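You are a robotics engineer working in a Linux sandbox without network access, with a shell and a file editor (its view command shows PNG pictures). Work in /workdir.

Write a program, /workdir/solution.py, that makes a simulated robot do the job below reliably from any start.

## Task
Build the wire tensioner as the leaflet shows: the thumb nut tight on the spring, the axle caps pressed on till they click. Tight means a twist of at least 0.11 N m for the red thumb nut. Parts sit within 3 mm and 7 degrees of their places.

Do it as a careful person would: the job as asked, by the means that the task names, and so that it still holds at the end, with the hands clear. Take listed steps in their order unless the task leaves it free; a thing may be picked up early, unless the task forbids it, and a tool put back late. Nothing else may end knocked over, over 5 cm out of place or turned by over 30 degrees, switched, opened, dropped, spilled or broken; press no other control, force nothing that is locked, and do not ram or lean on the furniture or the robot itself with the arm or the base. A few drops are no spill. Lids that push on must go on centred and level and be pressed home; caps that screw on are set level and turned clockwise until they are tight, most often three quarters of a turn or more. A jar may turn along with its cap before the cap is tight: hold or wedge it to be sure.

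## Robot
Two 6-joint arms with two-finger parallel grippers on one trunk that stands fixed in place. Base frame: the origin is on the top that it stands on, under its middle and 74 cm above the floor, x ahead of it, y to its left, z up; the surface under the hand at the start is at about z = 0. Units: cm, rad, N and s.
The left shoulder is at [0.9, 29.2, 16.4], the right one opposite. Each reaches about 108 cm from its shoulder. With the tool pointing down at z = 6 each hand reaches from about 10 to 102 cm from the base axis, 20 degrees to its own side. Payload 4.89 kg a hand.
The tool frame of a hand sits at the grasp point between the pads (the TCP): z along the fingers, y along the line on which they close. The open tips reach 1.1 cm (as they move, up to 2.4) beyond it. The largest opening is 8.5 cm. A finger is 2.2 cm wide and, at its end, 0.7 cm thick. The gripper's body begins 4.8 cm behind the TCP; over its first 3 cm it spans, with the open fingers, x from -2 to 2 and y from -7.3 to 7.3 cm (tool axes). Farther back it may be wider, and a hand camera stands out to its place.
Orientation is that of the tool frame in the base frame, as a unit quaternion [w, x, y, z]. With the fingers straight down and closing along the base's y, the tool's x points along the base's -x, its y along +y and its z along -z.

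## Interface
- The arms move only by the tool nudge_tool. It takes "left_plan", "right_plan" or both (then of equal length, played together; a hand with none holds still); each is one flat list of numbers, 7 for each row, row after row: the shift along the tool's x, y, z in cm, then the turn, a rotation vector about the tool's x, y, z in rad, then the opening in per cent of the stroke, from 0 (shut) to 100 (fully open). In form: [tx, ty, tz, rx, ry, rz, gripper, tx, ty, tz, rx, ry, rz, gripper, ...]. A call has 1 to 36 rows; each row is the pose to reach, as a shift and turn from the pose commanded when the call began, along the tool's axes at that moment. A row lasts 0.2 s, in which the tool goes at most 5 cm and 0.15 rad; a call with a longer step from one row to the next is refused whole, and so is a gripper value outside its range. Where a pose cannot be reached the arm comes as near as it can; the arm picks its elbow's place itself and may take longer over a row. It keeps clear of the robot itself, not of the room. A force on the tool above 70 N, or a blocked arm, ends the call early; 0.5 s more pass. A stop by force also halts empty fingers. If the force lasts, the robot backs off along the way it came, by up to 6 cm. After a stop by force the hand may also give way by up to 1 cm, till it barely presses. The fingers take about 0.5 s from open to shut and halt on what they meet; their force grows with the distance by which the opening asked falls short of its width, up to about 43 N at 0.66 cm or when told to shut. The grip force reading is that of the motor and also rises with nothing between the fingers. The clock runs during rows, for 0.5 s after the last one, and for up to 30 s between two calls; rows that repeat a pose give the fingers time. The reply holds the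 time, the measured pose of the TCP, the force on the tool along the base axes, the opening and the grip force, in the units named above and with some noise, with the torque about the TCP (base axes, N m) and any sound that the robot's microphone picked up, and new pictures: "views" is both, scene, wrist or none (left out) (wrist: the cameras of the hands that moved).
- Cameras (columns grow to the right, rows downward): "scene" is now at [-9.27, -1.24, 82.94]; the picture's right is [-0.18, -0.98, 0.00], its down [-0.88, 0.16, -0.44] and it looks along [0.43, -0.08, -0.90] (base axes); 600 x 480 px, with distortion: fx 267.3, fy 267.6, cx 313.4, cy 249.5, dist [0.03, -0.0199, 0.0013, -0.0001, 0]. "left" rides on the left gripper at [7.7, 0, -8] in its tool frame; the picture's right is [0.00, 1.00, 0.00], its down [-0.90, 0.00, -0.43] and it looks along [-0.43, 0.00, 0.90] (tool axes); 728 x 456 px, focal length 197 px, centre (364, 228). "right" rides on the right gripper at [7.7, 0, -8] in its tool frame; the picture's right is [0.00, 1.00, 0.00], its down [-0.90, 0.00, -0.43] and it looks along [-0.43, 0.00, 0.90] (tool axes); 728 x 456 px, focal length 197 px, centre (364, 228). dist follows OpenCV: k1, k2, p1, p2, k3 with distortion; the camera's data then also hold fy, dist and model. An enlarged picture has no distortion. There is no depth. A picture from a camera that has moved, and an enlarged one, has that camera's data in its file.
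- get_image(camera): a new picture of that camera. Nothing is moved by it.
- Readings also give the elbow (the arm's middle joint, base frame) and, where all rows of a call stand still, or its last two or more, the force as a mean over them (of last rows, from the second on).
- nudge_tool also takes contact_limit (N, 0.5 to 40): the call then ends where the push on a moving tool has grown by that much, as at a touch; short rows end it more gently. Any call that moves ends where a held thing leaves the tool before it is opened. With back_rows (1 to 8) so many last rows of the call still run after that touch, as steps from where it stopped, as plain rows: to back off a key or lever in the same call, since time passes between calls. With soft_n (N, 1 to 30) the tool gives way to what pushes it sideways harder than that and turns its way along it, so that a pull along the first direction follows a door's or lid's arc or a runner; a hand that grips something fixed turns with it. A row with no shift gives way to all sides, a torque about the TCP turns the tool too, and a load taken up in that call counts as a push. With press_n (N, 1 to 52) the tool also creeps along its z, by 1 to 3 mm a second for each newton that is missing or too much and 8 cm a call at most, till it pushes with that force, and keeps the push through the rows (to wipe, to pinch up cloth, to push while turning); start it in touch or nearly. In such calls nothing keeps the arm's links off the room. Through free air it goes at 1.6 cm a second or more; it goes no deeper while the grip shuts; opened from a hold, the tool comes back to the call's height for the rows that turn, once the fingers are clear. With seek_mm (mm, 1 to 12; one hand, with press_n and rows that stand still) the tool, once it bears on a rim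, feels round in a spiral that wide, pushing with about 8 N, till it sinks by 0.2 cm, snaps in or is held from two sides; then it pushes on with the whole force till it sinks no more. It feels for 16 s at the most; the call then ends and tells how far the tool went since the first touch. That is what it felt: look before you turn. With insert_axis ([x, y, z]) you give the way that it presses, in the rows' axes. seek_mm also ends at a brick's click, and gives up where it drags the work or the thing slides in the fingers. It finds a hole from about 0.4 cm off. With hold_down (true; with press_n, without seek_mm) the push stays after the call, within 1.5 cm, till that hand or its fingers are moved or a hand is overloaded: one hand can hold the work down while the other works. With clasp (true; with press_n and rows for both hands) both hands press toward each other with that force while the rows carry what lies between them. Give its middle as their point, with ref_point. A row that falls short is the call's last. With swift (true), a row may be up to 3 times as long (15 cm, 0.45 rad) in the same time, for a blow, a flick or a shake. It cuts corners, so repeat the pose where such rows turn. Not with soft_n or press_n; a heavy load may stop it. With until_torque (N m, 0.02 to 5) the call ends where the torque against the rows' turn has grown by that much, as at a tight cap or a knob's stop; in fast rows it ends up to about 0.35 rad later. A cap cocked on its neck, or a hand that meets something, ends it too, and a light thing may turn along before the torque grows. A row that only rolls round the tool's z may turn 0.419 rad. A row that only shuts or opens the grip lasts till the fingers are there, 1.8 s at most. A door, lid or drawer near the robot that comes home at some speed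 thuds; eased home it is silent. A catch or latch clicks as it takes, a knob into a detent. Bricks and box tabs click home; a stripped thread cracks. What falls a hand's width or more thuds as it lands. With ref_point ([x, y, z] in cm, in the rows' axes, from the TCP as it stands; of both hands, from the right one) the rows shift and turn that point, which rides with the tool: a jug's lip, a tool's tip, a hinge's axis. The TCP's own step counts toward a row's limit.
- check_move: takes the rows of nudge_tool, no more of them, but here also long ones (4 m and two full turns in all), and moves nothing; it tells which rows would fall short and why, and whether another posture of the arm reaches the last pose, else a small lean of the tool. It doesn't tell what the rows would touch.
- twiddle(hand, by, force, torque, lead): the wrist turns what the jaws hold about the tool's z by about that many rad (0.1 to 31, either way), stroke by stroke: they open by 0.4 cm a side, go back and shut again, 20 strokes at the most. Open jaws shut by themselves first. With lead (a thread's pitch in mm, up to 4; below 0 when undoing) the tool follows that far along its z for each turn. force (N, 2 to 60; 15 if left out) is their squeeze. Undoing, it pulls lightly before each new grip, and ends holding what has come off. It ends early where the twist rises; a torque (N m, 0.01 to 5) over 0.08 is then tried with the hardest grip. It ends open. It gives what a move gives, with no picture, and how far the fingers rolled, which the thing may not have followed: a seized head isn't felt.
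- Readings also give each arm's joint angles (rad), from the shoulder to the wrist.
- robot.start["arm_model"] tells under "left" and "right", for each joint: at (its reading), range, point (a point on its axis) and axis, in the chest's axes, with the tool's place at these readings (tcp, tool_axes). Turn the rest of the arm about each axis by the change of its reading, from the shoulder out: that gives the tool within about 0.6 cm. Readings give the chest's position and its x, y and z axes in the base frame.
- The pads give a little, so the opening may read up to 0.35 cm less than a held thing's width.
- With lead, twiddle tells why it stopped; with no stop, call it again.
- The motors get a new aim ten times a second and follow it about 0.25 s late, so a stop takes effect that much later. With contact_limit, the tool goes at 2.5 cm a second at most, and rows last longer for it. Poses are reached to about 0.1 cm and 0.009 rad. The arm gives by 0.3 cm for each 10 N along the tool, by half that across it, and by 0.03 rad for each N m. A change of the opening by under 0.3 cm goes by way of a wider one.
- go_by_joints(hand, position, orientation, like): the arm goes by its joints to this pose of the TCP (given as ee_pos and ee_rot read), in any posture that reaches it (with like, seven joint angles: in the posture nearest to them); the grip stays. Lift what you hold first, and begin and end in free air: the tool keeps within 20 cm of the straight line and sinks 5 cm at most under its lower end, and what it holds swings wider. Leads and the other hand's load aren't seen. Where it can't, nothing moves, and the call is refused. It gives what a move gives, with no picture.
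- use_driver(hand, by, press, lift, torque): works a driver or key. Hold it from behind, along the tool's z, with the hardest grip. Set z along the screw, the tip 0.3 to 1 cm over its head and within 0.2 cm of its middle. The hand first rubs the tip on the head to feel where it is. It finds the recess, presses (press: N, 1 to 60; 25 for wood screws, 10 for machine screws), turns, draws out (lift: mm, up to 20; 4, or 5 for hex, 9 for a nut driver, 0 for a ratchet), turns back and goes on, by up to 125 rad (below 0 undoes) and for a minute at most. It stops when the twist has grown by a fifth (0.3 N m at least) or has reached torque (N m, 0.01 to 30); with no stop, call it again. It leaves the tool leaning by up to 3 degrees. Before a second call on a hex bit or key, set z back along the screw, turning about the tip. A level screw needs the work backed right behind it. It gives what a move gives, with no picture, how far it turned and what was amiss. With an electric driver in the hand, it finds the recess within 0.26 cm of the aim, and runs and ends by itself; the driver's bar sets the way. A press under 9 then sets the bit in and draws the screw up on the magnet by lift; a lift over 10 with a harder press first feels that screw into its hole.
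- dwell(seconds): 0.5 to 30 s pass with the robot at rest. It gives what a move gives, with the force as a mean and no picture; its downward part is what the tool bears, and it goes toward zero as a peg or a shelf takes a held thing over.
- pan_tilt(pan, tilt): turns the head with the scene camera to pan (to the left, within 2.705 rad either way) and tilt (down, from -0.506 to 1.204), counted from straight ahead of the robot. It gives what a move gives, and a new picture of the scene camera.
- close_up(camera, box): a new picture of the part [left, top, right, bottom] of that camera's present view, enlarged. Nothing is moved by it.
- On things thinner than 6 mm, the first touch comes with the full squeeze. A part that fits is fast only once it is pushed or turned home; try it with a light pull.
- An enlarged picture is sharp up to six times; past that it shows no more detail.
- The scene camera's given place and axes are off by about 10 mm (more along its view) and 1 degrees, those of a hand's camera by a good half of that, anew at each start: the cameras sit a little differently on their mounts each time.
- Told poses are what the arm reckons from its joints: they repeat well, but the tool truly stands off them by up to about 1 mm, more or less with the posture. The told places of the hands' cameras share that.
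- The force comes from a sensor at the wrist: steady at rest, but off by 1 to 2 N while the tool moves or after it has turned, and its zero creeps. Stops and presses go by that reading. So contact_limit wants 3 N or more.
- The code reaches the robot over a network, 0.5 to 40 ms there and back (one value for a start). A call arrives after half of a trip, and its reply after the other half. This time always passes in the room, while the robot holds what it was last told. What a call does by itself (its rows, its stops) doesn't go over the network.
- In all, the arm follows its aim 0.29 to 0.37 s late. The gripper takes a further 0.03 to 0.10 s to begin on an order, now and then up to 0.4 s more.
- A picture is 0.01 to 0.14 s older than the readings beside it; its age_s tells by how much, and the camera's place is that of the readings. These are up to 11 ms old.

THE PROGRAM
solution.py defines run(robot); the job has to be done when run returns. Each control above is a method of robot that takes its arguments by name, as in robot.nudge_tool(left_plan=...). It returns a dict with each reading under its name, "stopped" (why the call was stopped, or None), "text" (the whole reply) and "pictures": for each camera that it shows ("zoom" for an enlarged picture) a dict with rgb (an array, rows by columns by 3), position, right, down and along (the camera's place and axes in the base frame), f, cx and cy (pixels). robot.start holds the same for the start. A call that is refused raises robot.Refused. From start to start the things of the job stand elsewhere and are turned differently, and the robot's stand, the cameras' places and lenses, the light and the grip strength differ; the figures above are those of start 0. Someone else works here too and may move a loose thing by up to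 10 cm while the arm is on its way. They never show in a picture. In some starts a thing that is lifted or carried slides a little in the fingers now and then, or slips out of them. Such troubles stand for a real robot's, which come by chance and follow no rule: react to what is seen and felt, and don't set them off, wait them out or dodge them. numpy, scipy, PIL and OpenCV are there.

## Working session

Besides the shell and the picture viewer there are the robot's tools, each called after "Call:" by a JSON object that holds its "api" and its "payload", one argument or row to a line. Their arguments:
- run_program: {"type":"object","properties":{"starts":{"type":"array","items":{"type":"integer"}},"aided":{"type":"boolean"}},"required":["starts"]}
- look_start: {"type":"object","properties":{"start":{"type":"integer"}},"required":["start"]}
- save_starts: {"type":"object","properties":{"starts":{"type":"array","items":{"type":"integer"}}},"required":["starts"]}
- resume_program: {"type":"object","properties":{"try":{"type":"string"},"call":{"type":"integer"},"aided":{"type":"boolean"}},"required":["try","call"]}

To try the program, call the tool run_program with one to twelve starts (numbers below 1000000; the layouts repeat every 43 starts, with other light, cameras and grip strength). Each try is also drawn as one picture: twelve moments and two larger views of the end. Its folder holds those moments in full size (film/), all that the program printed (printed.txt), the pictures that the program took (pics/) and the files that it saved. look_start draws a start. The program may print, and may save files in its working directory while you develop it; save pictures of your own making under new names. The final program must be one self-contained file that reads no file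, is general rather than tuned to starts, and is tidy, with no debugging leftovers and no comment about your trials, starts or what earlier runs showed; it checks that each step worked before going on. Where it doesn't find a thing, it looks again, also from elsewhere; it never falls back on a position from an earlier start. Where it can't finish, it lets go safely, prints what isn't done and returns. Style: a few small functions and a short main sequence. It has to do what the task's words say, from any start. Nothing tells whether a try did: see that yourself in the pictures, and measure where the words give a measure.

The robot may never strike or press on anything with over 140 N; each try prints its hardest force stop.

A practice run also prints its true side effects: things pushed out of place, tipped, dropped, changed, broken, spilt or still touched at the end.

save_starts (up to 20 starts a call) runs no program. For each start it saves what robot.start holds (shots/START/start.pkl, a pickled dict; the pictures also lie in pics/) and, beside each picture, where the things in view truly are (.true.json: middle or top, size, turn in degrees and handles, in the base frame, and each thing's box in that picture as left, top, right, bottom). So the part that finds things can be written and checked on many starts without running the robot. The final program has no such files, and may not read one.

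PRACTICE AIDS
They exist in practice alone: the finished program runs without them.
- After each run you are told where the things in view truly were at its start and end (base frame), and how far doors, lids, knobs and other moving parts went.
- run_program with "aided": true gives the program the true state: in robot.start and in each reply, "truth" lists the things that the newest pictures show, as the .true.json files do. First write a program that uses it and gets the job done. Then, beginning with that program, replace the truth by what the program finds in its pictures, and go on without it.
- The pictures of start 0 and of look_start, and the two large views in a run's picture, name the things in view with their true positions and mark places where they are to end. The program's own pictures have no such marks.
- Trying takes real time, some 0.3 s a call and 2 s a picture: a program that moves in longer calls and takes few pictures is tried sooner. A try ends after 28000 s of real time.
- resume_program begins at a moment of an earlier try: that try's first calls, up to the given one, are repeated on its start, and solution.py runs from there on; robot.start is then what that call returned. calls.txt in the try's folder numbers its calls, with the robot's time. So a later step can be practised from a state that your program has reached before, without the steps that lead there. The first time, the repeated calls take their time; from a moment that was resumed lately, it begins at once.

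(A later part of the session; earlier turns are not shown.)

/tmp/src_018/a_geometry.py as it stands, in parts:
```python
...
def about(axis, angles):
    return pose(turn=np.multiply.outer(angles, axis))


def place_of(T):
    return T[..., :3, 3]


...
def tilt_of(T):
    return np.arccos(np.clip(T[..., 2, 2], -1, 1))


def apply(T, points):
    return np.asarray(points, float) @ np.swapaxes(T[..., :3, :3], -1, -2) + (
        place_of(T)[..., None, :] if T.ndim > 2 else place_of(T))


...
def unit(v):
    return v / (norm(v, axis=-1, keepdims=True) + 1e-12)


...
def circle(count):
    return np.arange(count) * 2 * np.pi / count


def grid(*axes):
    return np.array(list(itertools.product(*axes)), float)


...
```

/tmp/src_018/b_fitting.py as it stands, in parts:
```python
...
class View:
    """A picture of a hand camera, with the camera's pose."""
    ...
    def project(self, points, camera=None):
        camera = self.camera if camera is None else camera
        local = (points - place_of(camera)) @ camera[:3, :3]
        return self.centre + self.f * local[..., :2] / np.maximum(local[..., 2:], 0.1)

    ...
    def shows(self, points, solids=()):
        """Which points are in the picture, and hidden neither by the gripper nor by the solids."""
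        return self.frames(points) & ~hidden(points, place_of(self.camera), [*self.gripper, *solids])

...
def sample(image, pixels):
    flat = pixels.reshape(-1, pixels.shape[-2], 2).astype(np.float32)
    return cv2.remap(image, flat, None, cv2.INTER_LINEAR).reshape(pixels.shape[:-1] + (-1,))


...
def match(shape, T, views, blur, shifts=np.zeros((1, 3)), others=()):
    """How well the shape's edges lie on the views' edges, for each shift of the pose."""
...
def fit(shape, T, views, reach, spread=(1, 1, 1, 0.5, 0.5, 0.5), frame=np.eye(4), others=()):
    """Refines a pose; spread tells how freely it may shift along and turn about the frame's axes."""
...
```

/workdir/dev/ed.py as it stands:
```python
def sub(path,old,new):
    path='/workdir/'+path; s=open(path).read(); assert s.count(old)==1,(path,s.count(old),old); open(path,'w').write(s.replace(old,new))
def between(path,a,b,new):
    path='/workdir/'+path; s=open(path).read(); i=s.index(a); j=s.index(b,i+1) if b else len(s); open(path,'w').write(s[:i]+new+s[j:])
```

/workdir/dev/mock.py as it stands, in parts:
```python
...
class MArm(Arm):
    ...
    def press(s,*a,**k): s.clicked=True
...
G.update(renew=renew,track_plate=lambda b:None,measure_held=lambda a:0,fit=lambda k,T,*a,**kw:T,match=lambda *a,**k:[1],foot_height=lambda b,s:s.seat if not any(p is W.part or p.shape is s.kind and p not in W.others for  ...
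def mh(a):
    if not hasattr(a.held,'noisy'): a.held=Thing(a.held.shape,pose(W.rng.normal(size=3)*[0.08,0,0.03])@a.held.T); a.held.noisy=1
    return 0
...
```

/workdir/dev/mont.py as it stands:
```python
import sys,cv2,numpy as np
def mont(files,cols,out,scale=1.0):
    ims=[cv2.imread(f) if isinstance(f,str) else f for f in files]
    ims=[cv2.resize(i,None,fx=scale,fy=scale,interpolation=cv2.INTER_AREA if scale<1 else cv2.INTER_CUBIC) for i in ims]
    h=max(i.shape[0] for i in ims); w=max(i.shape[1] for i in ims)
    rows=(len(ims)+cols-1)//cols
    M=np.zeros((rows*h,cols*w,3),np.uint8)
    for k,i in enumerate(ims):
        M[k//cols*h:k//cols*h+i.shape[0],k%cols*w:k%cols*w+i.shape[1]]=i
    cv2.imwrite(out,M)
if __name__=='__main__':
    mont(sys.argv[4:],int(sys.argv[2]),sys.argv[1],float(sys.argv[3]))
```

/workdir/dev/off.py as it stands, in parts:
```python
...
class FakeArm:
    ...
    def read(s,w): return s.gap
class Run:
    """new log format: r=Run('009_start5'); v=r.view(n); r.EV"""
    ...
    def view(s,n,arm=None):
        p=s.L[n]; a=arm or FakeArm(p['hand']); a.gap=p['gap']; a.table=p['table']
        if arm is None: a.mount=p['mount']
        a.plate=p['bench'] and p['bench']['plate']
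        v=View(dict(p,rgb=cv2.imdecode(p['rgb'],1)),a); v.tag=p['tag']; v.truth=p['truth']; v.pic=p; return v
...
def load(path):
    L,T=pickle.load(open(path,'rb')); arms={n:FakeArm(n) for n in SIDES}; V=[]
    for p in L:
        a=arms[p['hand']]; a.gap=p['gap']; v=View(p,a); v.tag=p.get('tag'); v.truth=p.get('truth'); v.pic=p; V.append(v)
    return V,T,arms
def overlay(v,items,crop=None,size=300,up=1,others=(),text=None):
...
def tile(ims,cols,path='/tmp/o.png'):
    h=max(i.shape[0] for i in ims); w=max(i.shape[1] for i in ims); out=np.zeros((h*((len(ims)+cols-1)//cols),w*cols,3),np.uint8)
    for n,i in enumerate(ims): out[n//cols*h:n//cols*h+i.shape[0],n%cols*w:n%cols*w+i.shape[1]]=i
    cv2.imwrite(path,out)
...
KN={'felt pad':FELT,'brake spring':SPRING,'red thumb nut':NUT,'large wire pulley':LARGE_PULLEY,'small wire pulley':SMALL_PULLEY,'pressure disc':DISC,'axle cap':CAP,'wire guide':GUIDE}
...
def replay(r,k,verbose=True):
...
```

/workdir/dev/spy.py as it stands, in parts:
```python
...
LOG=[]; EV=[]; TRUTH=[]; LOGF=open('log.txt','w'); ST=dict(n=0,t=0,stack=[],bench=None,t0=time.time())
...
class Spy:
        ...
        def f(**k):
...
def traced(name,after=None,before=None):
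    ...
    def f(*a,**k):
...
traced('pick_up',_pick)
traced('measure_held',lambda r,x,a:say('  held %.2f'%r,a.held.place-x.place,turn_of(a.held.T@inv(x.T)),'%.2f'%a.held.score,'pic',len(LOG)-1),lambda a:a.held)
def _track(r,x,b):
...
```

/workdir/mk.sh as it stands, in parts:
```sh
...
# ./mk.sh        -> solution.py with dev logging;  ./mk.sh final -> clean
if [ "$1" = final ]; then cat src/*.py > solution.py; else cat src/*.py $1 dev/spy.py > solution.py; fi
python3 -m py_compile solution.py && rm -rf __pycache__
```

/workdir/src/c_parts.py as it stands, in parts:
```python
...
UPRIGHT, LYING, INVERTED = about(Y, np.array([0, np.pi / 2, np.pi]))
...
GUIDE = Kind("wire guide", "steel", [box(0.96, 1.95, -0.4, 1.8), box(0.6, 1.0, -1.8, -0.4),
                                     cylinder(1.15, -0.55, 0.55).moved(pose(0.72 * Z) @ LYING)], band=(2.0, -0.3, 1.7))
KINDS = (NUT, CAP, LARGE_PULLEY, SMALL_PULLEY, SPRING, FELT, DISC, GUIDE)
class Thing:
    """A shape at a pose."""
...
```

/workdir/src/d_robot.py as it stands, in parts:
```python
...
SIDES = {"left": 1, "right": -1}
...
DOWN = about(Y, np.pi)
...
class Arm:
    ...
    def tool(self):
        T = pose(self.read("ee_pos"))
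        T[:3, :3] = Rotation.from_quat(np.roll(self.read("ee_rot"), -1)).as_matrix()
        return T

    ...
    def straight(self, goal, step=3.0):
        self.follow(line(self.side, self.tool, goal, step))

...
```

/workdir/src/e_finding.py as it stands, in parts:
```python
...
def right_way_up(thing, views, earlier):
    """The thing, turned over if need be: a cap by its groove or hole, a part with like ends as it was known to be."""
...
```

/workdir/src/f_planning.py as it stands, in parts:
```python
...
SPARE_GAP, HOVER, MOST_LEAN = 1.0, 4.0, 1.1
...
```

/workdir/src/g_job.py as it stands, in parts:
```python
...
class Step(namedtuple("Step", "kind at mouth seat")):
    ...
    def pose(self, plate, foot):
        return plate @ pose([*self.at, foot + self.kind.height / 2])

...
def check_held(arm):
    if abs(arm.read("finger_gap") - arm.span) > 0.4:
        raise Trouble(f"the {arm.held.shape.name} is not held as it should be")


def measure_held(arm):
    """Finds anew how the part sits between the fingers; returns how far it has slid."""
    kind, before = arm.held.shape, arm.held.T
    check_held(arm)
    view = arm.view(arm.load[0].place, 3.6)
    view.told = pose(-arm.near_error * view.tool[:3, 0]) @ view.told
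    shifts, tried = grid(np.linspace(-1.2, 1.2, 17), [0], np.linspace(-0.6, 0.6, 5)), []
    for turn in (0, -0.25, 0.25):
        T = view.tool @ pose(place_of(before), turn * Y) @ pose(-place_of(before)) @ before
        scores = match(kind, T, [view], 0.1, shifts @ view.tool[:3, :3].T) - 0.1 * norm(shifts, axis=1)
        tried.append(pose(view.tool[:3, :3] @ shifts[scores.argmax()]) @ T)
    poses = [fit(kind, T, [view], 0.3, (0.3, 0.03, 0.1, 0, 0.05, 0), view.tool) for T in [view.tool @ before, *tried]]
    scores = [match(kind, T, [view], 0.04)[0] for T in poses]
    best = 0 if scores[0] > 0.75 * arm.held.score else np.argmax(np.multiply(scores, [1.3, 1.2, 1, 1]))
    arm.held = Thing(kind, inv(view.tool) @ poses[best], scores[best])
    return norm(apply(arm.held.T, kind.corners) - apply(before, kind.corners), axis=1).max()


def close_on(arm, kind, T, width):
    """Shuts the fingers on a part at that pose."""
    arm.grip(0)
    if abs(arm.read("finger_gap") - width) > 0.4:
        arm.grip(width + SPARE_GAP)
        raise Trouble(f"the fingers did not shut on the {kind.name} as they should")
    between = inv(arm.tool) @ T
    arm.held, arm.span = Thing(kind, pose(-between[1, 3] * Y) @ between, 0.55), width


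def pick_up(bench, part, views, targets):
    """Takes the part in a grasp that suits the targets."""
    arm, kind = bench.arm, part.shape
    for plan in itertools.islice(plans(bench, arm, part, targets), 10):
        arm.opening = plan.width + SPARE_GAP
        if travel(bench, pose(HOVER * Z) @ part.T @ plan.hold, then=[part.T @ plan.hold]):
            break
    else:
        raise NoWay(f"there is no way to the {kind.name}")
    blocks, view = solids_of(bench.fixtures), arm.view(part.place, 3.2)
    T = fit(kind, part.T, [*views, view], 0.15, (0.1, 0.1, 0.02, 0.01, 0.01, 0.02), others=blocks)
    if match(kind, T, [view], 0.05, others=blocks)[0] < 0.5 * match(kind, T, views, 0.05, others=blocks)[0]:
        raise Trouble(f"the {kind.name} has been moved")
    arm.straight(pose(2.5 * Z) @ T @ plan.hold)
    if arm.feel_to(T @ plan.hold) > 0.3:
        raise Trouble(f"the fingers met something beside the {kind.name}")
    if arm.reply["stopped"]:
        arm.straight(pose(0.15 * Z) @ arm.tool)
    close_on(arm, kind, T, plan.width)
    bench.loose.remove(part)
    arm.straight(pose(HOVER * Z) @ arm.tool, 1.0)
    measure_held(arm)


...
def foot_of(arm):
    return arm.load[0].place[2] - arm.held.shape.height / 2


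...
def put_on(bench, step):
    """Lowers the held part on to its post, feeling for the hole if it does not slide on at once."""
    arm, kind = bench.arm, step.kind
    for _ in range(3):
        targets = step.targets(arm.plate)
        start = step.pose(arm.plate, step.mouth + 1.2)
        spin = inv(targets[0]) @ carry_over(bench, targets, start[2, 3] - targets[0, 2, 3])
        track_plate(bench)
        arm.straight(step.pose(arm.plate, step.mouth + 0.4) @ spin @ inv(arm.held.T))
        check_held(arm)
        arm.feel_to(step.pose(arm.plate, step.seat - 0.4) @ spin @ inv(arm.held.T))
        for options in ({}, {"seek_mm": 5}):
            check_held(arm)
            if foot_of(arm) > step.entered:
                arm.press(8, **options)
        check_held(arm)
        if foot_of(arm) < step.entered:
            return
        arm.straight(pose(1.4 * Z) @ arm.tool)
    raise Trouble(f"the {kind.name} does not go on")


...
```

```bash
cd /workdir && cat > dev/heldset.py <<'E'
exec(open('/workdir/dev/off.py').read())
import re
def heldset(pats=('018_','020_')):
    out=[]
    for d in sorted(glob.glob('/workdir/runs/*')):
        name=d.split('/')[-1]
        if not name.startswith(pats): continue
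        r=Run(name); log=open(d+'/log.txt').read()
        tips={h:float(re.findall(r'calibrate %s True.*tip (\S+)'%h,log)[0]) for h in SIDES}
        for m in re.finditer(r'held (\S+) \[(.*?)\] \[(.*?)\] (\S+) pic (\d+)',log):
            n=int(m[5]); p=r.L[n]; kind=KINDS[p['held'][0]]; v=r.view(n)
            c=[t for t in p['truth'] or [] if KN.get(t['name']) is kind and norm(apply(inv(v.tool),t['centre'])-[0,0,2])<3]
            if not c: continue
            out.append(dict(run=name,n=n,pic={k:x for k,x in p.items() if k not in('truth','bench')},tip=tips[p['hand']],kind=p['held'][0],before=p['held'][1],true=apply(inv(v.tool),c[0]['centre']),tilt=c[0]['tilt'],yaw=c[0]['yaw'],d=np.array(m[2].split(),float),turn=np.array(m[3].split(),float),score=float(m[4]),first='pick_up' in p['tag'],tool=v.tool))
    return out
if __name__=='__main__':
    H=heldset(); pickle.dump(H,open('/tmp/held.pkl','wb')); print(len(H))
    prev=None
    for h in H:
        b=place_of(h['before']); est=b+h['d']; slide=h['true']-(b if h['first'] else prev['true']); err=est-h['true']
        if norm(err[[0,2]])>0.22 or norm(slide[[0,2]])>0.25:
            print(h['run'],h['n'],KINDS[h['kind']].name[-6:],'first' if h['first'] else 'carry','slide',slide[[0,2]].round(2),'meas',h['d'][[0,2]],'turn %.2f'%h['turn'][1],'err',err[[0,2]].round(2),h['score'],'tilt %d/%d'%(np.degrees(tilt_of(h['tool']@h['before'])),h['tilt']),'lean %d'%np.degrees(tilt_of(h['tool']@DOWN)))
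        prev=h
    E=np.array([place_of(h['before'])+h['d']-h['true'] for h in H]); print(E.mean(0),E.std(0))
E
python3 dev/heldset.py
```

```text
497
018_start1 52 lt pad first slide [-0.33 -0.06] meas [-0.12  0.02] turn -0.01 err [0.21 0.08] 0.48 tilt 0/0 lean 0
018_start1 84 spring first slide [ 0.17 -0.08] meas [-0.13  0.  ] turn -0.01 err [-0.3   0.08] 0.49 tilt 0/1 lean 0
018_start1 85 spring carry slide [ 0.04 -0.07] meas [-0.01  0.01] turn -0.01 err [-0.35  0.16] 0.49 tilt 0/1 lean 0
018_start10 65 e disc first slide [0.28 0.02] meas [0.07 0.05] turn -0.01 err [-0.21  0.03] 0.46 tilt 0/0 lean 0
018_start10 66 e disc carry slide [ 0.02 -0.03] meas [-0.03  0.07] turn 0.01 err [-0.26  0.12] 0.53 tilt 0/1 lean 0
018_start10 73 spring first slide [-0.27 -0.03] meas [-0.21 -0.01] turn -0.00 err [0.06 0.02] 0.55 tilt 0/0 lean 0
018_start13 148 le cap first slide [-0.28  0.04] meas [-0.06  0.01] turn -0.00 err [ 0.22 -0.03] 0.56 tilt 179/180 lean 14
018_start13 171 le cap first slide [-0.2  -0.23] meas [-0.16 -0.02] turn 0.00 err [0.04 0.21] 0.53 tilt 179/179 lean 0
018_start13 195 le cap first slide [-0.26  0.  ] meas [-0.07 -0.  ] turn -0.00 err [ 0.19 -0.  ] 0.51 tilt 179/180 lean 14
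018_start13 215 le cap first slide [-0.34  0.04] meas [-0.08  0.  ] turn -0.00 err [ 0.26 -0.04] 0.51 tilt 179/180 lean 14
018_start16 59 lt pad carry slide [-0.03 -0.25] meas [-0.16 -0.04] turn -0.02 err [-0.06  0.24] 0.46 tilt 0/0 lean 1
018_start16 67 e disc carry slide [-0.03  0.4 ] meas [0.19 0.31] turn 0.01 err [ 0.12 -0.04] 0.49 tilt 0/1 lean 0
018_start16 87 mb nut first slide [-0.05 -0.26] meas [-0.18 -0.04] turn -0.00 err [-0.13  0.22] 0.6 tilt 22/31 lean 22
018_start19 35  guide first slide [-0.26  0.02] meas [-0.1   0.01] turn -0.02 err [ 0.16 -0.01] 0.47 tilt 0/0 lean 0
018_start19 43 lt pad first slide [ 0.17 -0.02] meas [-0.09  0.27] turn -0.03 err [-0.26  0.29] 0.41 tilt 0/0 lean 0
018_start19 44 lt pad carry slide [-0.02 -0.02] meas [-0.   -0.01] turn -0.01 err [-0.25  0.3 ] 0.44 tilt 0/2 lean 2
018_start3 101 pulley first slide [-0.26 -0.01] meas [-0.07  0.03] turn 0.00 err [0.19 0.04] 0.61 tilt 0/0 lean 0
018_start4 53 lt pad first slide [ 0.21 -0.17] meas [ 0.06 -0.01] turn 0.01 err [-0.15  0.16] 0.48 tilt 0/0 lean 14
018_start5 68 spring carry slide [ 0.03 -0.13] meas [-0.11 -0.  ] turn -0.00 err [-0.29  0.24] 0.57 tilt 0/0 lean 0
018_start6 75 e disc carry slide [0.01 0.01] meas [-0.03  0.06] turn 0.00 err [-0.24  0.11] 0.55 tilt 0/0 lean 0
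018_start8 35  guide first slide [-0.39 -0.02] meas [-0.1   0.01] turn -0.03 err [0.29 0.03] 0.45 tilt 0/0 lean 0
018_start8 43 lt pad first slide [ 0.34 -0.04] meas [0.13 0.02] turn -0.01 err [-0.21  0.06] 0.47 tilt 0/2 lean 0
018_start8 44 lt pad carry slide [0.   0.01] meas [-0.01  0.02] turn -0.00 err [-0.23  0.08] 0.41 tilt 0/2 lean 0
018_start8 51 lt pad first slide [-0.38 -0.1 ] meas [-0.16  0.01] turn -0.00 err [0.22 0.11] 0.42 tilt 0/2 lean 0
018_start8 59 e disc first slide [0.26 0.02] meas [0.03 0.06] turn -0.00 err [-0.23  0.04] 0.46 tilt 0/0 lean 0
018_start8 67 spring first slide [-0.27 -0.04] meas [-0.21 -0.01] turn -0.01 err [0.06 0.03] 0.49 tilt 0/1 lean 0
018_start8 75 mb nut first slide [0.29 0.01] meas [0.14 0.04] turn 0.01 err [-0.15  0.03] 0.58 tilt 0/1 lean 0
018_start8 89 pulley first slide [-0.36 -0.04] meas [-0.07 -0.03] turn -0.01 err [0.29 0.01] 0.57 tilt 20/22 lean 10
018_start9 43 lt pad first slide [ 0.25 -0.06] meas [0.18 0.02] turn 0.02 err [-0.07  0.08] 0.44 tilt 0/0 lean 0
018_start9 51 lt pad first slide [-0.27 -0.03] meas [-0.1 -0. ] turn -0.02 err [0.17 0.03] 0.48 tilt 0/0 lean 0
018_start9 83 mb nut first slide [-0.26 -0.01] meas [-0.06 -0.02] turn 0.03 err [ 0.2  -0.01] 0.7 tilt 0/0 lean 0
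020_start12 36  guide carry slide [ 0.12 -0.03] meas [-0.07  0.04] turn -0.01 err [-0.27  0.1 ] 0.42 tilt 0/2 lean 2
020_start12 51 lt pad first slide [-0.22 -0.13] meas [-0.13  0.01] turn -0.01 err [0.09 0.14] 0.44 tilt 0/2 lean 0
020_start12 60 e disc carry slide [0.04 0.07] meas [-0.03  0.06] turn -0.00 err [-0.23  0.05] 0.63 tilt 0/1 lean 1
020_start43 163 lt pad first slide [-0.27 -0.05] meas [-0.11 -0.01] turn 0.00 err [0.16 0.04] 0.38 tilt 0/3 lean 0
020_start45 55  guide first slide [ 0.03 -0.03] meas [-0.74 -0.6 ] turn 0.00 err [-0.77 -0.57] 0.43 tilt 89/90 lean 29
020_start45 56  guide carry slide [0.03 0.08] meas [0.12 0.02] turn -0.01 err [-0.68 -0.63] 0.48 tilt 179/180 lean 60
020_start45 73 lt pad first slide [ 0.25 -0.02] meas [0.15 0.06] turn 0.01 err [-0.1   0.08] 0.42 tilt 0/0 lean 0
020_start45 98 e disc first slide [0.25 0.06] meas [0.08 0.02] turn 0.00 err [-0.17 -0.04] 0.43 tilt 0/0 lean 0
020_start45 144 le cap first slide [-0.25  0.9 ] meas [0.38 0.3 ] turn 0.00 err [ 0.63 -0.6 ] 0.44 tilt 0/0 lean 0
020_start45 145 le cap carry slide [-0.01 -0.02] meas [0.03 0.  ] turn 0.00 err [ 0.68 -0.57] 0.44 tilt 0/0 lean 0
020_start45 159 le cap first slide [ 0.3  -0.05] meas [ 0.06 -0.  ] turn 0.00 err [-0.24  0.05] 0.55 tilt 0/1 lean 0
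020_start49 50  guide first slide [0.07 0.02] meas [-0.05  0.31] turn -0.01 err [-0.12  0.29] 0.41 tilt 0/1 lean 0
020_start49 51  guide carry slide [ 0.03 -0.06] meas [-0.02  0.01] turn -0.01 err [-0.17  0.36] 0.48 tilt 0/0 lean 0
020_start49 86 spring first slide [0.15 0.  ] meas [-0.2  0.3] turn 0.01 err [-0.35  0.3 ] 0.46 tilt 0/0 lean 0
020_start49 87 spring carry slide [-0.02  0.03] meas [-0. -0.] turn 0.00 err [-0.33  0.27] 0.48 tilt 0/1 lean 0
020_start50 35  guide first slide [ 0.08 -0.06] meas [-0.32  0.59] turn 0.01 err [-0.4   0.65] 0.4 tilt 0/1 lean 0
020_start50 36  guide carry slide [-0.03 -0.01] meas [-0.04 -0.01] turn 0.04 err [-0.42  0.66] 0.45 tilt 0/0 lean 0
020_start50 52  guide first slide [-0.39 -0.78] meas [-0.04 -0.  ] turn 0.02 err [0.35 0.78] 0.21 tilt 90/121 lean 14
020_start50 53  guide carry slide [ 0.02 -0.06] meas [-0.03 -0.  ] turn 0.02 err [0.3  0.84] 0.2 tilt 90/119 lean 16
020_start50 108 mb nut carry slide [-0.04  0.33] meas [0.17 0.03] turn -0.01 err [ 0.15 -0.27] 0.55 tilt 0/1 lean 0
020_start50 110 mb nut carry slide [ 0.05 -0.05] meas [0.03 0.01] turn 0.00 err [ 0.13 -0.21] 0.55 tilt 0/2 lean 0
020_start50 112 mb nut carry slide [0.1  0.16] meas [0.08 0.01] turn 0.01 err [ 0.11 -0.35] 0.52 tilt 0/1 lean 1
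020_start50 114 mb nut carry slide [-0.05  0.05] meas [0.04 0.01] turn -0.01 err [ 0.19 -0.39] 0.51 tilt 0/2 lean 1
020_start50 152 le cap first slide [0.25 0.04] meas [0.08 0.02] turn -0.01 err [-0.17 -0.02] 0.52 tilt 0/0 lean 0
020_start50 160 le cap first slide [-0.38 -0.02] meas [-0.23 -0.29] turn -0.00 err [ 0.15 -0.27] 0.39 tilt 20/90 lean 7
020_start50 161 le cap carry slide [-0.05  0.03] meas [0. 0.] turn -0.00 err [ 0.2 -0.3] 0.36 tilt 0/109 lean 14
020_start50 163 le cap carry slide [0.12 0.03] meas [-0.    0.01] turn -0.00 err [ 0.08 -0.31] 0.37 tilt 0/109 lean 14
020_start53 64 lt pad first slide [0.26 0.11] meas [0.15 0.08] turn -0.01 err [-0.11 -0.03] 0.51 tilt 0/0 lean 30
[-0.009 -0.     0.033] [0.124 0.072 0.112]
```

```bash
cd /workdir && cat > /tmp/h2.py <<'E'
exec(open('/workdir/dev/off.py').read())
H=pickle.load(open('/tmp/held.pkl','rb')); prev=None; S=[]
for h in H:
    if not h['first'] and prev['run']==h['run']:
        s=h['true']-prev['true']; S.append(s)
        if norm(s[[0,2]])>0.14: print(h['run'],h['n'],KINDS[h['kind']].name[-6:],s.round(2),h['d'],'lean %d->%d'%(np.degrees(tilt_of(prev['tool']@DOWN)),np.degrees(tilt_of(h['tool']@DOWN))),'tilt',prev['tilt'],h['tilt'])
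    prev=h
print(len(S),np.std(S,0))
E
python3 /tmp/h2.py; grep -h "seek_mm" runs/018_*/log.txt runs/020_*/log.txt | sed -e 's/.*seek_mm.\]//; s/\[[-0-9., ]*\]//g' | sort | uniq -c; grep -h "seek_mm" runs/018_*/log.txt runs/020_*/log.txt | grep -v "it sank" | cut -c1-300; grep -h " in .* foot" runs/018_*/log.txt runs/020_*/log.txt | awk '{for(i=1;i<=NF;i++) if($i=="foot") print $(i-1),$(i+1)}' | sort -k1,1 -k2,2n | awk '{a[$1]=a[$1]" "$2} END{for(k in a) print k,a[k]}'
```

```text
018_start1 53 lt pad [0.13 0.02 0.06] [-0.01 -0.    0.02] lean 0->0 tilt 0 0
018_start10 38  guide [-0.14  0.13 -0.05] [0.05 0.   0.01] lean 15->15 tilt 0 1
018_start13 118 pulley [-0.14 -0.07  0.03] [ 0.  0. -0.] lean 0->0 tilt 0 0
018_start13 128 le cap [-0.21  0.08  0.06] [-0.01  0.   -0.03] lean 30->29 tilt 179 179
018_start16 59 lt pad [-0.03  0.11 -0.25] [-0.16  0.   -0.04] lean 0->1 tilt 1 0
018_start16 67 e disc [-0.03  0.    0.4 ] [ 0.19 -0.01  0.31] lean 0->0 tilt 0 1
018_start3 102 pulley [0.16 0.06 0.01] [-0.01  0.    0.  ] lean 0->0 tilt 0 1
018_start8 68 spring [ 0.05  0.06 -0.14] [-0.07  0.    0.  ] lean 0->0 tilt 1 1
018_start8 98 pulley [0.18 0.03 0.03] [-0.  0.  0.] lean 0->0 tilt 0 0
020_start13 68 e disc [-0.13  0.02 -0.07] [ 0.   -0.01  0.01] lean 0->0 tilt 0 1
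020_start43 64 spring [ 0.15  0.03 -0.05] [-0.    0.01  0.01] lean 30->60 tilt 0 90
020_start50 108 mb nut [-0.04  0.02  0.33] [ 0.17 -0.    0.03] lean 0->0 tilt 0 1
020_start50 112 mb nut [ 0.1  -0.02  0.16] [ 0.08 -0.01  0.01] lean 0->1 tilt 2 1
249 [0.056 0.056 0.062]
      2   the right tool went since the first touch:  
     23  row 6 (right hand): it sank and bears again, or is held from two sides the right tool went since the first touch:  
      1  row 6 (right hand): it sank and bears again, or is held from two sides the right tool went since the first touch:  heard: snap 
585 1042     nudge_t ['press_n', 'seek_mm']  the right tool went since the first touch: [0.12, 1.02, -0.65] [29.01, -4.25, 6.63]
594 1062     nudge_t ['press_n', 'seek_mm']  the right tool went since the first touch: [0.18, 1.49, -1.02] [29.05, -3.82, 6.24]
guide  -0.10 -0.10 -0.09 -0.06 -0.05 -0.04 -0.03 -0.03 -0.02 -0.02 0.01 0.01 0.02 0.03 0.04 0.06 0.10 0.13 0.16 0.36 0.40 0.43 0.59 0.59 0.74 0.80
cap  -0.08 -0.01 0.00 0.01 0.02 0.02 0.02 0.02 0.02 0.03 0.03 0.03 0.04 0.04 0.04 0.05 0.05 0.05 0.05 0.05 0.05 0.05 0.05 0.05 0.05 0.06 0.06 0.06 0.06 0.06 0.06 0.06 0.07 0.07 0.07 0.07 0.08 0.08 0.09 0.10 0.10 0.10 0.15 0.18 0.19 0.25 0.32 0.47 0.54
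pad  -0.20 -0.09 -0.06 -0.06 -0.05 -0.05 -0.05 -0.05 -0.04 -0.04 -0.04 -0.04 -0.03 -0.02 -0.02 -0.01 -0.01 -0.00 -0.00 -0.00 -0.00 -0.00 -0.00 -0.00 0.00 0.00 0.00 0.00 0.00 0.00 0.00 0.01 0.01 0.02 0.02 0.03 0.04 0.05 0.13 0.58 0.74 1.74 1.88 1.89 2.77 3.09 3.19 3.65 3.91 3.91 3.99 4.03 4.18 4.46 4.54 4.58 4.58 5.35 5.47
nut  0.43 0.52 0.54 0.54 0.55 0.55 0.56 0.56 0.56 0.56 0.57 0.57 0.57 0.57 0.57 0.58 0.58 0.58 0.59 0.60 0.62 0.64
pulley  -0.09 -0.07 -0.06 -0.06 -0.04 -0.04 -0.03 -0.03 -0.01 -0.01 -0.01 -0.01 -0.01 -0.00 -0.00 -0.00 -0.00 0.00 0.00 0.01 0.01 0.01 0.01 0.01 0.01 0.01 0.02 0.02 0.02 0.02 0.02 0.02 0.03 0.66 0.67 0.99 1.00 1.09 1.14 1.35 1.42 1.48 1.53 1.59
spring  -0.32 -0.23 -0.19 -0.11 -0.05 -0.05 -0.05 -0.04 -0.04 -0.04 -0.03 -0.03 -0.03 -0.02 -0.00 -0.00 0.00 0.00 0.00 0.00 0.00 0.00 0.01 0.01 0.01 0.05 0.15 1.20 1.44 1.56 2.11
disc  -0.07 -0.04 -0.04 -0.01 -0.00 -0.00 0.00 0.00 0.00 0.01 0.01 0.01 0.02 0.05 0.09 0.10 0.69 1.25 2.15 2.21 2.59 2.92 3.04 3.08 3.10 3.24 3.43
```

```bash
cd /workdir && cat > /tmp/h3.py <<'E'
exec(open('/workdir/dev/off.py').read())
H=pickle.load(open('/tmp/held.pkl','rb'))
def meas(kind,before,view,way,pen=0.1):
    steps=np.linspace(-1.2,1.2,25); tried=[]
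    frame=view.tool@about(Y,way)
    for turn in (0,-0.25,0.25):
        T = view.tool @ pose(place_of(before), turn * Y) @ pose(-place_of(before)) @ before
        shifts=np.outer(steps,frame[:3,0])
        scores = match(kind, T, [view], 0.1, shifts) - pen * np.abs(steps)
        tried.append(pose(shifts[scores.argmax()]) @ T)
    poses = [fit(kind, T, [view], 0.3, (0.3, 0.03, 0.02, 0, 0.05, 0), frame) for T in [view.tool @ before, *tried]]
    scores = [match(kind, T, [view], 0.04)[0] for T in poses]
    best = np.argmax(np.multiply(scores, [1.3, 1.2, 1, 1]))
    return inv(view.tool) @ poses[best], scores[best], best
E=[];cur=None
for h in H[int(sys.argv[1])::1] if len(sys.argv)>1 else H:
    p=h['pic']; a=FakeArm(p['hand']); a.gap=p['gap']; a.mount=p['mount']; v=View(dict(p,rgb=cv2.imdecode(p['rgb'],1)),a); v.told=pose(-h['tip']*v.tool[:3,0])@v.told
    kind=KINDS[h['kind']]; before=h['before'] if h['first'] else cur
    way=np.arctan2(v.tool[2,0],v.tool[2,2])%np.pi if h['first'] else np.pi/2
    cur,s,best=meas(kind,before,v,way)
    err=place_of(cur)-h['true']; old=place_of(h['before'])+h['d']-h['true']; d=place_of(cur-before); E.append([*err[[0,2]],*old[[0,2]],h['first'],*d[[0,2]],h['kind']])
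    if norm(err[[0,2]])>0.27 or best or (not h['first'] and abs(d[2])>0.12):
        print(h['run'],h['n'],kind.name[-6:],'first' if h['first'] else 'carry','meas',d[[0,2]].round(2),'err',err[[0,2]].round(2),'old',old[[0,2]].round(2),'%.2f/%.2f'%(s,h['score']),best,'lean %d'%np.degrees(tilt_of(h['tool']@DOWN)))
E=np.array(E); print('rms',np.sqrt((E[:,:4]**2).mean(0)),'median',np.median(np.abs(E[:,:4]),0)); print('carry dz',np.std(E[E[:,4]==0,6]),np.median(np.abs(E[E[:,4]==0,6])))
for k in range(8): print(KINDS[k].name,np.median(E[E[:,7]==k,:4],0),np.std(E[E[:,7]==k,:4],0))
E
time python3 /tmp/h3.py
```

```text
018_start1 84 spring first meas [-0.13  0.  ] err [-0.29  0.08] old [-0.3   0.08] 0.49/0.49 0 lean 0
018_start1 85 spring carry meas [-0. -0.] err [-0.33  0.15] old [-0.35  0.16] 0.49/0.49 0 lean 0
018_start16 59 lt pad carry meas [-0.   -0.21] err [0.1  0.06] old [-0.06  0.24] 0.42/0.46 0 lean 1
018_start16 67 e disc carry meas [0.   0.61] err [-0.05  0.23] old [ 0.12 -0.04] 0.48/0.49 1 lean 0
018_start16 87 mb nut first meas [-0.28  0.12] err [-0.24  0.38] old [-0.13  0.22] 0.54/0.60 1 lean 22
018_start16 88 mb nut carry meas [-0.   -0.16] err [-0.22  0.19] old [-0.11  0.16] 0.61/0.62 0 lean 0
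018_start3 36  guide carry meas [0.   0.14] err [0.05 0.13] old [ 0.13 -0.04] 0.43/0.40 0 lean 0
018_start5 68 spring carry meas [-0.   -0.18] err [-0.19  0.06] old [-0.29  0.24] 0.50/0.57 0 lean 0
018_start8 35  guide first meas [-0.19 -0.  ] err [0.19 0.02] old [0.29 0.03] 0.52/0.45 1 lean 0
018_start9 64 e disc carry meas [0.   0.14] err [0.04 0.12] old [0.12 0.01] 0.61/0.61 0 lean 1
020_start45 66  guide carry meas [0.   0.13] err [0.03 0.11] old [ 0.1  -0.03] 0.42/0.40 0 lean 58
020_start45 144 le cap first meas [ 0.52 -0.  ] err [ 0.77 -0.9 ] old [ 0.63 -0.6 ] 0.41/0.44 1 lean 0
020_start45 145 le cap carry meas [0.   0.16] err [ 0.78 -0.72] old [ 0.68 -0.57] 0.42/0.44 0 lean 0
020_start49 50  guide first meas [0.16 0.  ] err [ 0.09 -0.02] old [-0.12  0.29] 0.39/0.41 1 lean 0
020_start49 79 e disc carry meas [0.   0.17] err [-0.14  0.12] old [-0.17 -0.01] 0.56/0.53 0 lean 0
020_start50 52  guide first meas [-0.06  0.01] err [0.34 0.8 ] old [0.35 0.78] 0.21/0.21 0 lean 14
020_start50 53  guide carry meas [-0.   -0.04] err [0.32 0.82] old [0.3  0.84] 0.20/0.20 0 lean 16
020_start50 108 mb nut carry meas [0.   0.34] err [-0.    0.03] old [ 0.15 -0.27] 0.60/0.55 0 lean 0
020_start50 112 mb nut carry meas [0.   0.15] err [-0.16  0.13] old [ 0.11 -0.35] 0.60/0.52 0 lean 1
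020_start50 160 le cap first meas [-0.4  -0.03] err [-0.02 -0.01] old [ 0.15 -0.27] 0.43/0.39 1 lean 7
020_start62 71 e disc carry meas [0.   0.14] err [-0.08  0.17] old [0.   0.04] 0.58/0.59 0 lean 0
rms [0.109 0.096 0.125 0.117] median [0.062 0.035 0.067 0.04 ]
carry dz 0.057655723186878574 0.00699612722482712
thumb nut [-0.014  0.054 -0.012  0.044] [0.094 0.072 0.096 0.112]
axle cap [ 0.001  0.015 -0.005  0.026] [0.127 0.117 0.119 0.103]
large pulley [ 0.065 -0.003  0.049  0.004] [0.07  0.03  0.07  0.035]
small pulley [0.039 0.005 0.034 0.002] [0.068 0.042 0.067 0.042]
spring [-0.08   0.028 -0.072  0.028] [0.111 0.05  0.126 0.077]
felt pad [-0.016  0.067 -0.022  0.084] [0.09  0.042 0.097 0.054]
pressure disc [-0.087  0.012 -0.103  0.032] [0.079 0.064 0.101 0.051]
wire guide [0.032 0.013 0.037 0.01 ] [0.106 0.157 0.202 0.236]
real	1m8.653s
user	1m7.874s
sys	0m0.143s
```

```bash
cd /workdir/dev && python3 - <<'E'
from ed import *
between('src/g_job.py','def measure_held','def close_on','''def measure_held(arm, on_ground=False):
    """Finds how the part sits between the fingers, and returns by how much that has changed.

    While it is on the ground it can be off only in the level; once lifted it slides along the fingers.
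    """
    kind, before = arm.held.shape, arm.load[0].T
    check_held(arm)
    view = arm.view(place_of(before), 3.6)
    view.told = pose(-arm.near_error * view.tool[:3, 0]) @ view.told
    frame = arm.tool @ about(Y, np.arctan2(arm.tool[2, 0], arm.tool[2, 2]) if on_ground else np.pi / 2)
    shifts, guesses = np.outer(np.linspace(-1.2, 1.2, 25), frame[:3, 0]), [before]
    for turn in (0, -0.25, 0.25):
        T = pose(place_of(before), turn * frame[:3, 1]) @ pose(-place_of(before)) @ before
        guesses.append(pose(shifts[np.argmax(match(kind, T, [view], 0.1, shifts) - 0.1 * norm(shifts, axis=1))]) @ T)
    poses = [fit(kind, T, [view], 0.3, (0.3, 0.03, 0.02, 0, 0.05, 0), frame) for T in guesses]
    scores = [match(kind, T, [view], 0.04)[0] for T in poses]
    best = np.argmax(np.multiply(scores, [1.3, 1.2, 1, 1]))
    arm.held = Thing(kind, inv(arm.tool) @ poses[best], scores[best])
    return norm(apply(poses[best], kind.corners) - apply(before, kind.corners), axis=1).max()


''')
sub('src/g_job.py','''    arm.straight(pose(HOVER * Z) @ arm.tool, 1.0)
    measure_held(arm)
''','''    measure_held(arm, on_ground=True)
    arm.straight(pose(HOVER * Z) @ arm.tool, 1.0)
    check_held(arm)
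''')
sub('src/g_job.py','arm.held, arm.span = Thing(kind, pose(-between[1, 3] * Y) @ between, 0.55), width','arm.held, arm.span = Thing(kind, pose(-between[1, 3] * Y) @ between), width')
sub('src/g_job.py','''        for options in ({}, {"seek_mm": 5}):
            check_held(arm)
            if foot_of(arm) > step.entered:
                arm.press(8, **options)
        check_held(arm)
        if foot_of(arm) < step.entered:
            return
''','''        for options in ({}, {"seek_mm": 5}):
            check_held(arm)
            if foot_of(arm) > step.entered:
                arm.press(8, **options)
        check_held(arm)
        if foot_of(arm) < step.entered or "it sank" in (arm.reply["stopped"] or ""):
            return
''')
sub('dev/spy.py',"traced('measure_held',lambda r,x,a:","traced('measure_held',lambda r,x,a,**k:")
sub('dev/spy.py',"len(LOG)-1),lambda a:a.held)","len(LOG)-1),lambda a,**k:a.held)")
sub('dev/mock.py',"def mh(a):","def mh(a,**k):")
E
cd .. && python3 - <<'E'
exec(open('dev/off.py').read())
ims=[]
for name,ks in (('020_start43',None),('020_start44',[2]),('020_start54',[2]),('020_start62',[2]),('020_start12',[2])):
    r=Run(name)
    if ks is None: ks=[k for k,e in enumerate(r.EV) if e['half']==(8,8) and norm(e['places'][0][:2]-[27.7,-21.6])<1][:3]
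    for k in ks:
        e=r.EV[k]
        for n in e['views']:
            v=r.view(n); t=[t for t in v.truth if t['name']=='wire guide'][0]
            ims.append(overlay(v,[],(t['centre'],3.2),215,text='%s #%d'%(name[4:],k)))
tile(ims,6)
E
```

```text
(no output)
```

View /tmp/o.png

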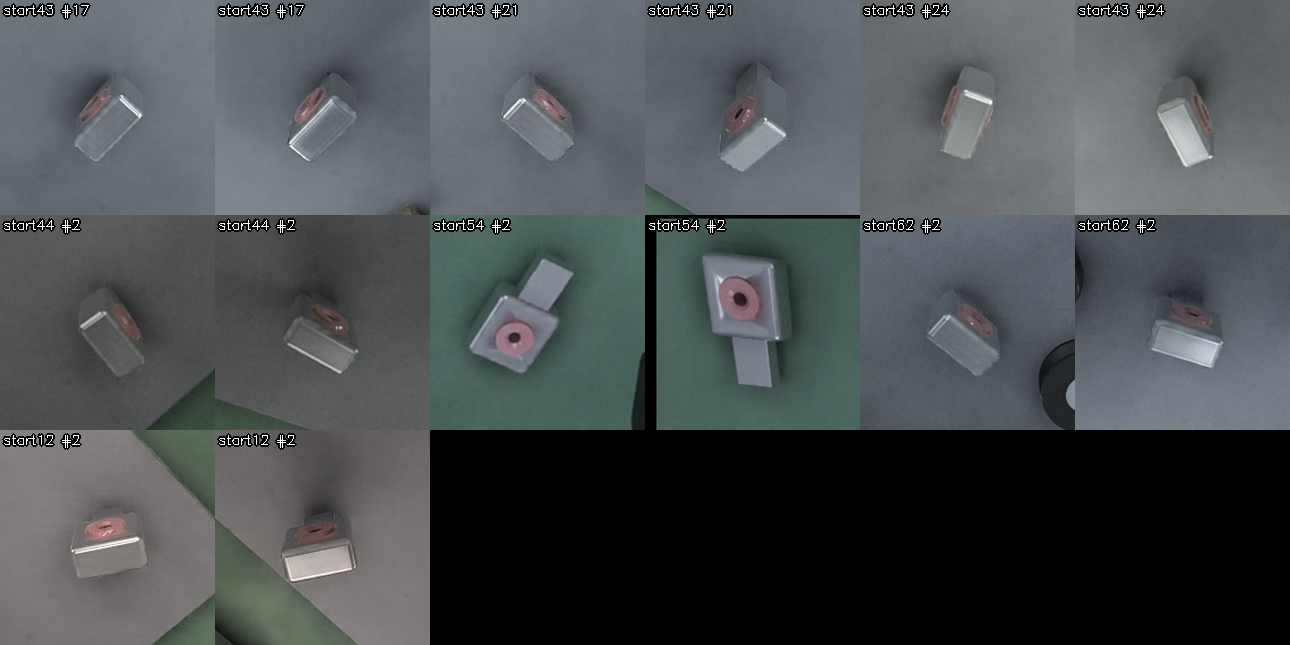

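```bash
cd /workdir && cat > /tmp/g1.py <<'E'
exec(open('/workdir/dev/off.py').read())
def tint(v,pts):
    c=np.log((sample(v.rgb,v.project(pts)[None])[0]+3)/(v.arm.table+3)); return c[:,0]-c[:,1],c[:,2]-c[:,1]
ring=apply(pose(0.72*Z)@LYING,np.concatenate([0.42*about(Z,circle(12))[:,:3,0]+s*0.57*Z for s in (-1,1)]))
body=grid([-0.5,0.5],[-0.75,0.75],[0,0.7,1.5]); top=grid([-0.2,0.2],[-0.6,0,0.6],[1.82])
for d in sorted(glob.glob('/workdir/runs/0[12][80]_*')):
    name=d.split('/')[-1]
    if not name.startswith(('018','020')): continue
    r=Run(name); out=[]
    for k,e in enumerate(r.EV[:4]):
        if e['bench']['done']: break
        for n,pl in zip(e['views'],e['places']):
            v=r.view(n); t=[t for t in v.truth or [] if t['name']=='wire guide']
            if not t or t[0]['tilt']>3 or (np.abs(pl-t[0]['centre'])[:2]>e['half']).any(): continue
            T=pose(t[0]['centre'],np.radians(t[0]['yaw'])*Z); th=Thing(GUIDE,T); P=apply(T,ring); ok=v.shows(P,th.solids); B=apply(T,np.concatenate([body,top])); okb=v.shows(B,th.solids)
            if ok.sum()<3: out.append('-'); continue
            w,c=tint(v,P[ok]); wb,cb=tint(v,B[okb]); face=abs(unit(place_of(v.camera)-th.place)@T[:3,0])
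            out.append('%s f%.1f w%.2f/%.2f c%.2f/%.2f'%('S' if e['half'][0]>10 else 'C',face,np.percentile(w,70),np.median(wb),np.median(c),np.median(cb)))
    print(name[4:],' | '.join(out))
E
python3 /tmp/g1.py
```

```text
start1 S f0.2 w0.42/0.22 c0.17/0.16 | C f0.4 w0.51/0.23 c0.17/0.17 | C f0.4 w0.47/0.23 c0.18/0.18
start10 S f0.0 w0.20/0.22 c0.03/0.15 | S f0.1 w0.23/0.20 c0.12/0.13 | C f0.0 w0.22/0.22 c0.14/0.15 | C f0.5 w0.41/0.22 c0.05/0.11
start13 S f0.3 w0.38/0.06 c0.05/0.03 | S f0.0 w0.14/0.22 c0.02/0.11 | - | S f0.6 w0.50/0.21 c0.15/0.12 | C f0.3 w0.39/0.14 c0.08/0.10 | C f0.4 w0.50/0.16 c0.15/0.12
start16 S f0.1 w0.37/0.18 c0.12/0.12 | S f0.1 w0.35/0.20 c0.11/0.12 | C f0.2 w0.45/0.21 c0.13/0.13 | C f0.3 w0.40/0.15 c0.08/0.10 | S f0.1 w0.30/0.14 c0.08/0.10
start17 S f0.2 w0.43/0.19 c0.12/0.13 | S f0.2 w0.42/0.19 c0.13/0.13 | C f0.1 w0.45/0.22 c0.12/0.14 | C f0.3 w0.35/0.19 c0.08/0.11
start19 S f0.1 w0.41/0.23 c0.17/0.18 | C f0.2 w0.43/0.22 c0.17/0.17 | C f0.3 w0.48/0.23 c0.17/0.16
start3 S f0.1 w0.37/0.22 c0.12/0.13 | C f0.2 w0.47/0.20 c0.13/0.17 | C f0.4 w0.36/0.12 c0.10/0.11
start4 S f0.2 w0.37/0.21 c0.18/0.16 | C f0.0 w0.45/0.20 c0.16/0.17 | C f0.3 w0.41/0.20 c0.17/0.17
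start5 S f0.0 w0.36/0.22 c0.14/0.15 | C f0.2 w0.38/0.22 c0.16/0.16 | C f0.5 w0.51/0.16 c0.15/0.13
start6 S f0.1 w0.42/0.20 c0.13/0.17 | S f0.1 w0.40/0.22 c0.13/0.17 | C f0.2 w0.40/0.22 c0.16/0.16 | C f0.3 w0.49/0.19 c0.15/0.15
start8 S f0.2 w0.42/0.22 c0.10/0.15 | S f0.4 w0.18/0.21 c0.04/0.14 | C f0.3 w0.35/0.23 c0.05/0.11 | C f0.3 w0.42/0.22 c0.10/0.15
start9 S f0.3 w0.43/0.19 c0.11/0.10 | C f0.3 w0.40/0.14 c0.07/0.11 | C f0.3 w0.48/0.20 c0.12/0.12
start12 S f0.2 w0.44/0.22 c0.14/0.16 | C f0.3 w0.54/0.23 c0.17/0.18 | C f0.3 w0.42/0.23 c0.17/0.18
start13 S f0.3 w0.36/0.06 c0.06/0.04 | S f0.0 w0.14/0.23 c0.03/0.12 | - | S f0.6 w0.52/0.21 c0.15/0.13 | C f0.4 w0.50/0.18 c0.14/0.13 | C f0.3 w0.41/0.16 c0.08/0.09
start43 S f0.1 w0.39/0.22 c0.16/0.16
start44 S f0.2 w0.45/0.21 c0.15/0.17 | C f0.2 w0.51/0.21 c0.14/0.16 | C f0.3 w0.45/0.22 c0.17/0.19
start45 - | S f0.0 w0.36/0.21 c0.17/0.17 | S f0.4 w0.51/0.23 c0.16/0.17 | S f0.4 w0.50/0.23 c0.17/0.17
start49 S f0.1 w0.39/0.21 c0.13/0.16 | S f0.1 w0.40/0.21 c0.14/0.16
start50 - | S f0.2 w0.30/0.14 c0.07/0.09 | C f0.4 w0.48/0.16 c0.09/0.10 | C f0.1 w0.25/0.21 c0.05/0.16
start53 S f0.0 w0.19/0.19 c0.04/0.12 | S f0.1 w0.24/0.21 c0.08/0.17 | C f0.0 w0.20/0.20 c0.03/0.13 | C f0.1 w0.20/0.20 c0.04/0.18 | C f0.0 w0.23/0.20 c0.05/0.13 | C f0.6 w0.50/0.13 c0.12/0.08
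start54 
start62 S f0.1 w0.39/0.24 c0.18/0.15 | C f0.3 w0.44/0.23 c0.19/0.17 | C f0.3 w0.48/0.23 c0.18/0.16
```

```bash
cd /workdir && cat > dev/evset.py <<'E'
"""replays renew events: python3 dev/evset.py part nparts out [colours] ; prints true/false scores"""
exec(open('/workdir/dev/off.py').read())
part,nparts,out=int(sys.argv[1]),int(sys.argv[2]),sys.argv[3]; mode=sys.argv[4]
names=[d.split('/')[-1] for d in sorted(glob.glob('/workdir/runs/*')) if d.split('/')[-1].startswith(tuple(os.environ.get('RUNS','018_,020_').split(',')))]
R=[]
for name in names[part::nparts]:
    r=Run(name); cnt=0
    for k,e in enumerate(r.EV):
        truth=[t for n in e['views'] for t in r.L[n]['truth'] or []]
        near=lambda t:any((np.abs(pl-t['centre'])[:2]<np.subtract(e['half'],1)).all() for pl in e['places'])
        if mode=='guide' and (e['bench']['done'] or k>3 and name!='020_start43' or not any(t['name']=='wire guide' and near(t) for t in truth)): continue
        if mode=='close' and e['half']!=(8,8): continue
        cnt+=1
        if name=='020_start43' and cnt>8: break
        vs,charts,found,truth,fx=replay(r,k,False)
        R.append(dict(run=name,k=k,half=e['half'],places=e['places'],done=e['bench']['done'],found=[(KINDS.index(f.shape),right_way_up(f,vs,[]).T,f.score) for f in found],truth=[t for t in truth if t['name'] in KN]))
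pickle.dump(R,open(out+'%d.pkl'%part,'wb'))
E
cat > dev/evg.py <<'E'
exec(open('/workdir/dev/off.py').read())
S=[{(e['run'],e['k']):e for f in glob.glob(o+'[0-9].pkl') for e in pickle.load(open(f,'rb'))} for o in sys.argv[1:]]
for key in sorted(S[0]):
    row=[]
    for s in S:
        e=s[key]; t=[t for t in e['truth'] if t['name']=='wire guide'][0]; G=[(T,sc) for k,T,sc in e['found'] if KINDS[k] is GUIDE]
        ok=[(T,sc) for T,sc in G if norm(place_of(T)-t['centre'])<1.5]; bad=[sc for T,sc in G if norm(place_of(T)-t['centre'])>=1.5]
        row.append(('%.2f e%.2f t%3d'%(ok[0][1],norm(place_of(ok[0][0])-t['centre']),abs(np.degrees(tilt_of(ok[0][0]))-t['tilt'])) if ok else 'MISSED         ')+' F%.2f/%d'%(max(bad+[0]),len(bad)))
    print('%-12s %2d %s'%(key[0][1:].replace('start',''),key[1],'S' if e['half'][0]>10 else 'C'),' | '.join(row))
E
(python3 dev/evset.py 0 2 /tmp/g_old guide &  python3 dev/evset.py 1 2 /tmp/g_old guide; wait)
```

```text
(no output)
```

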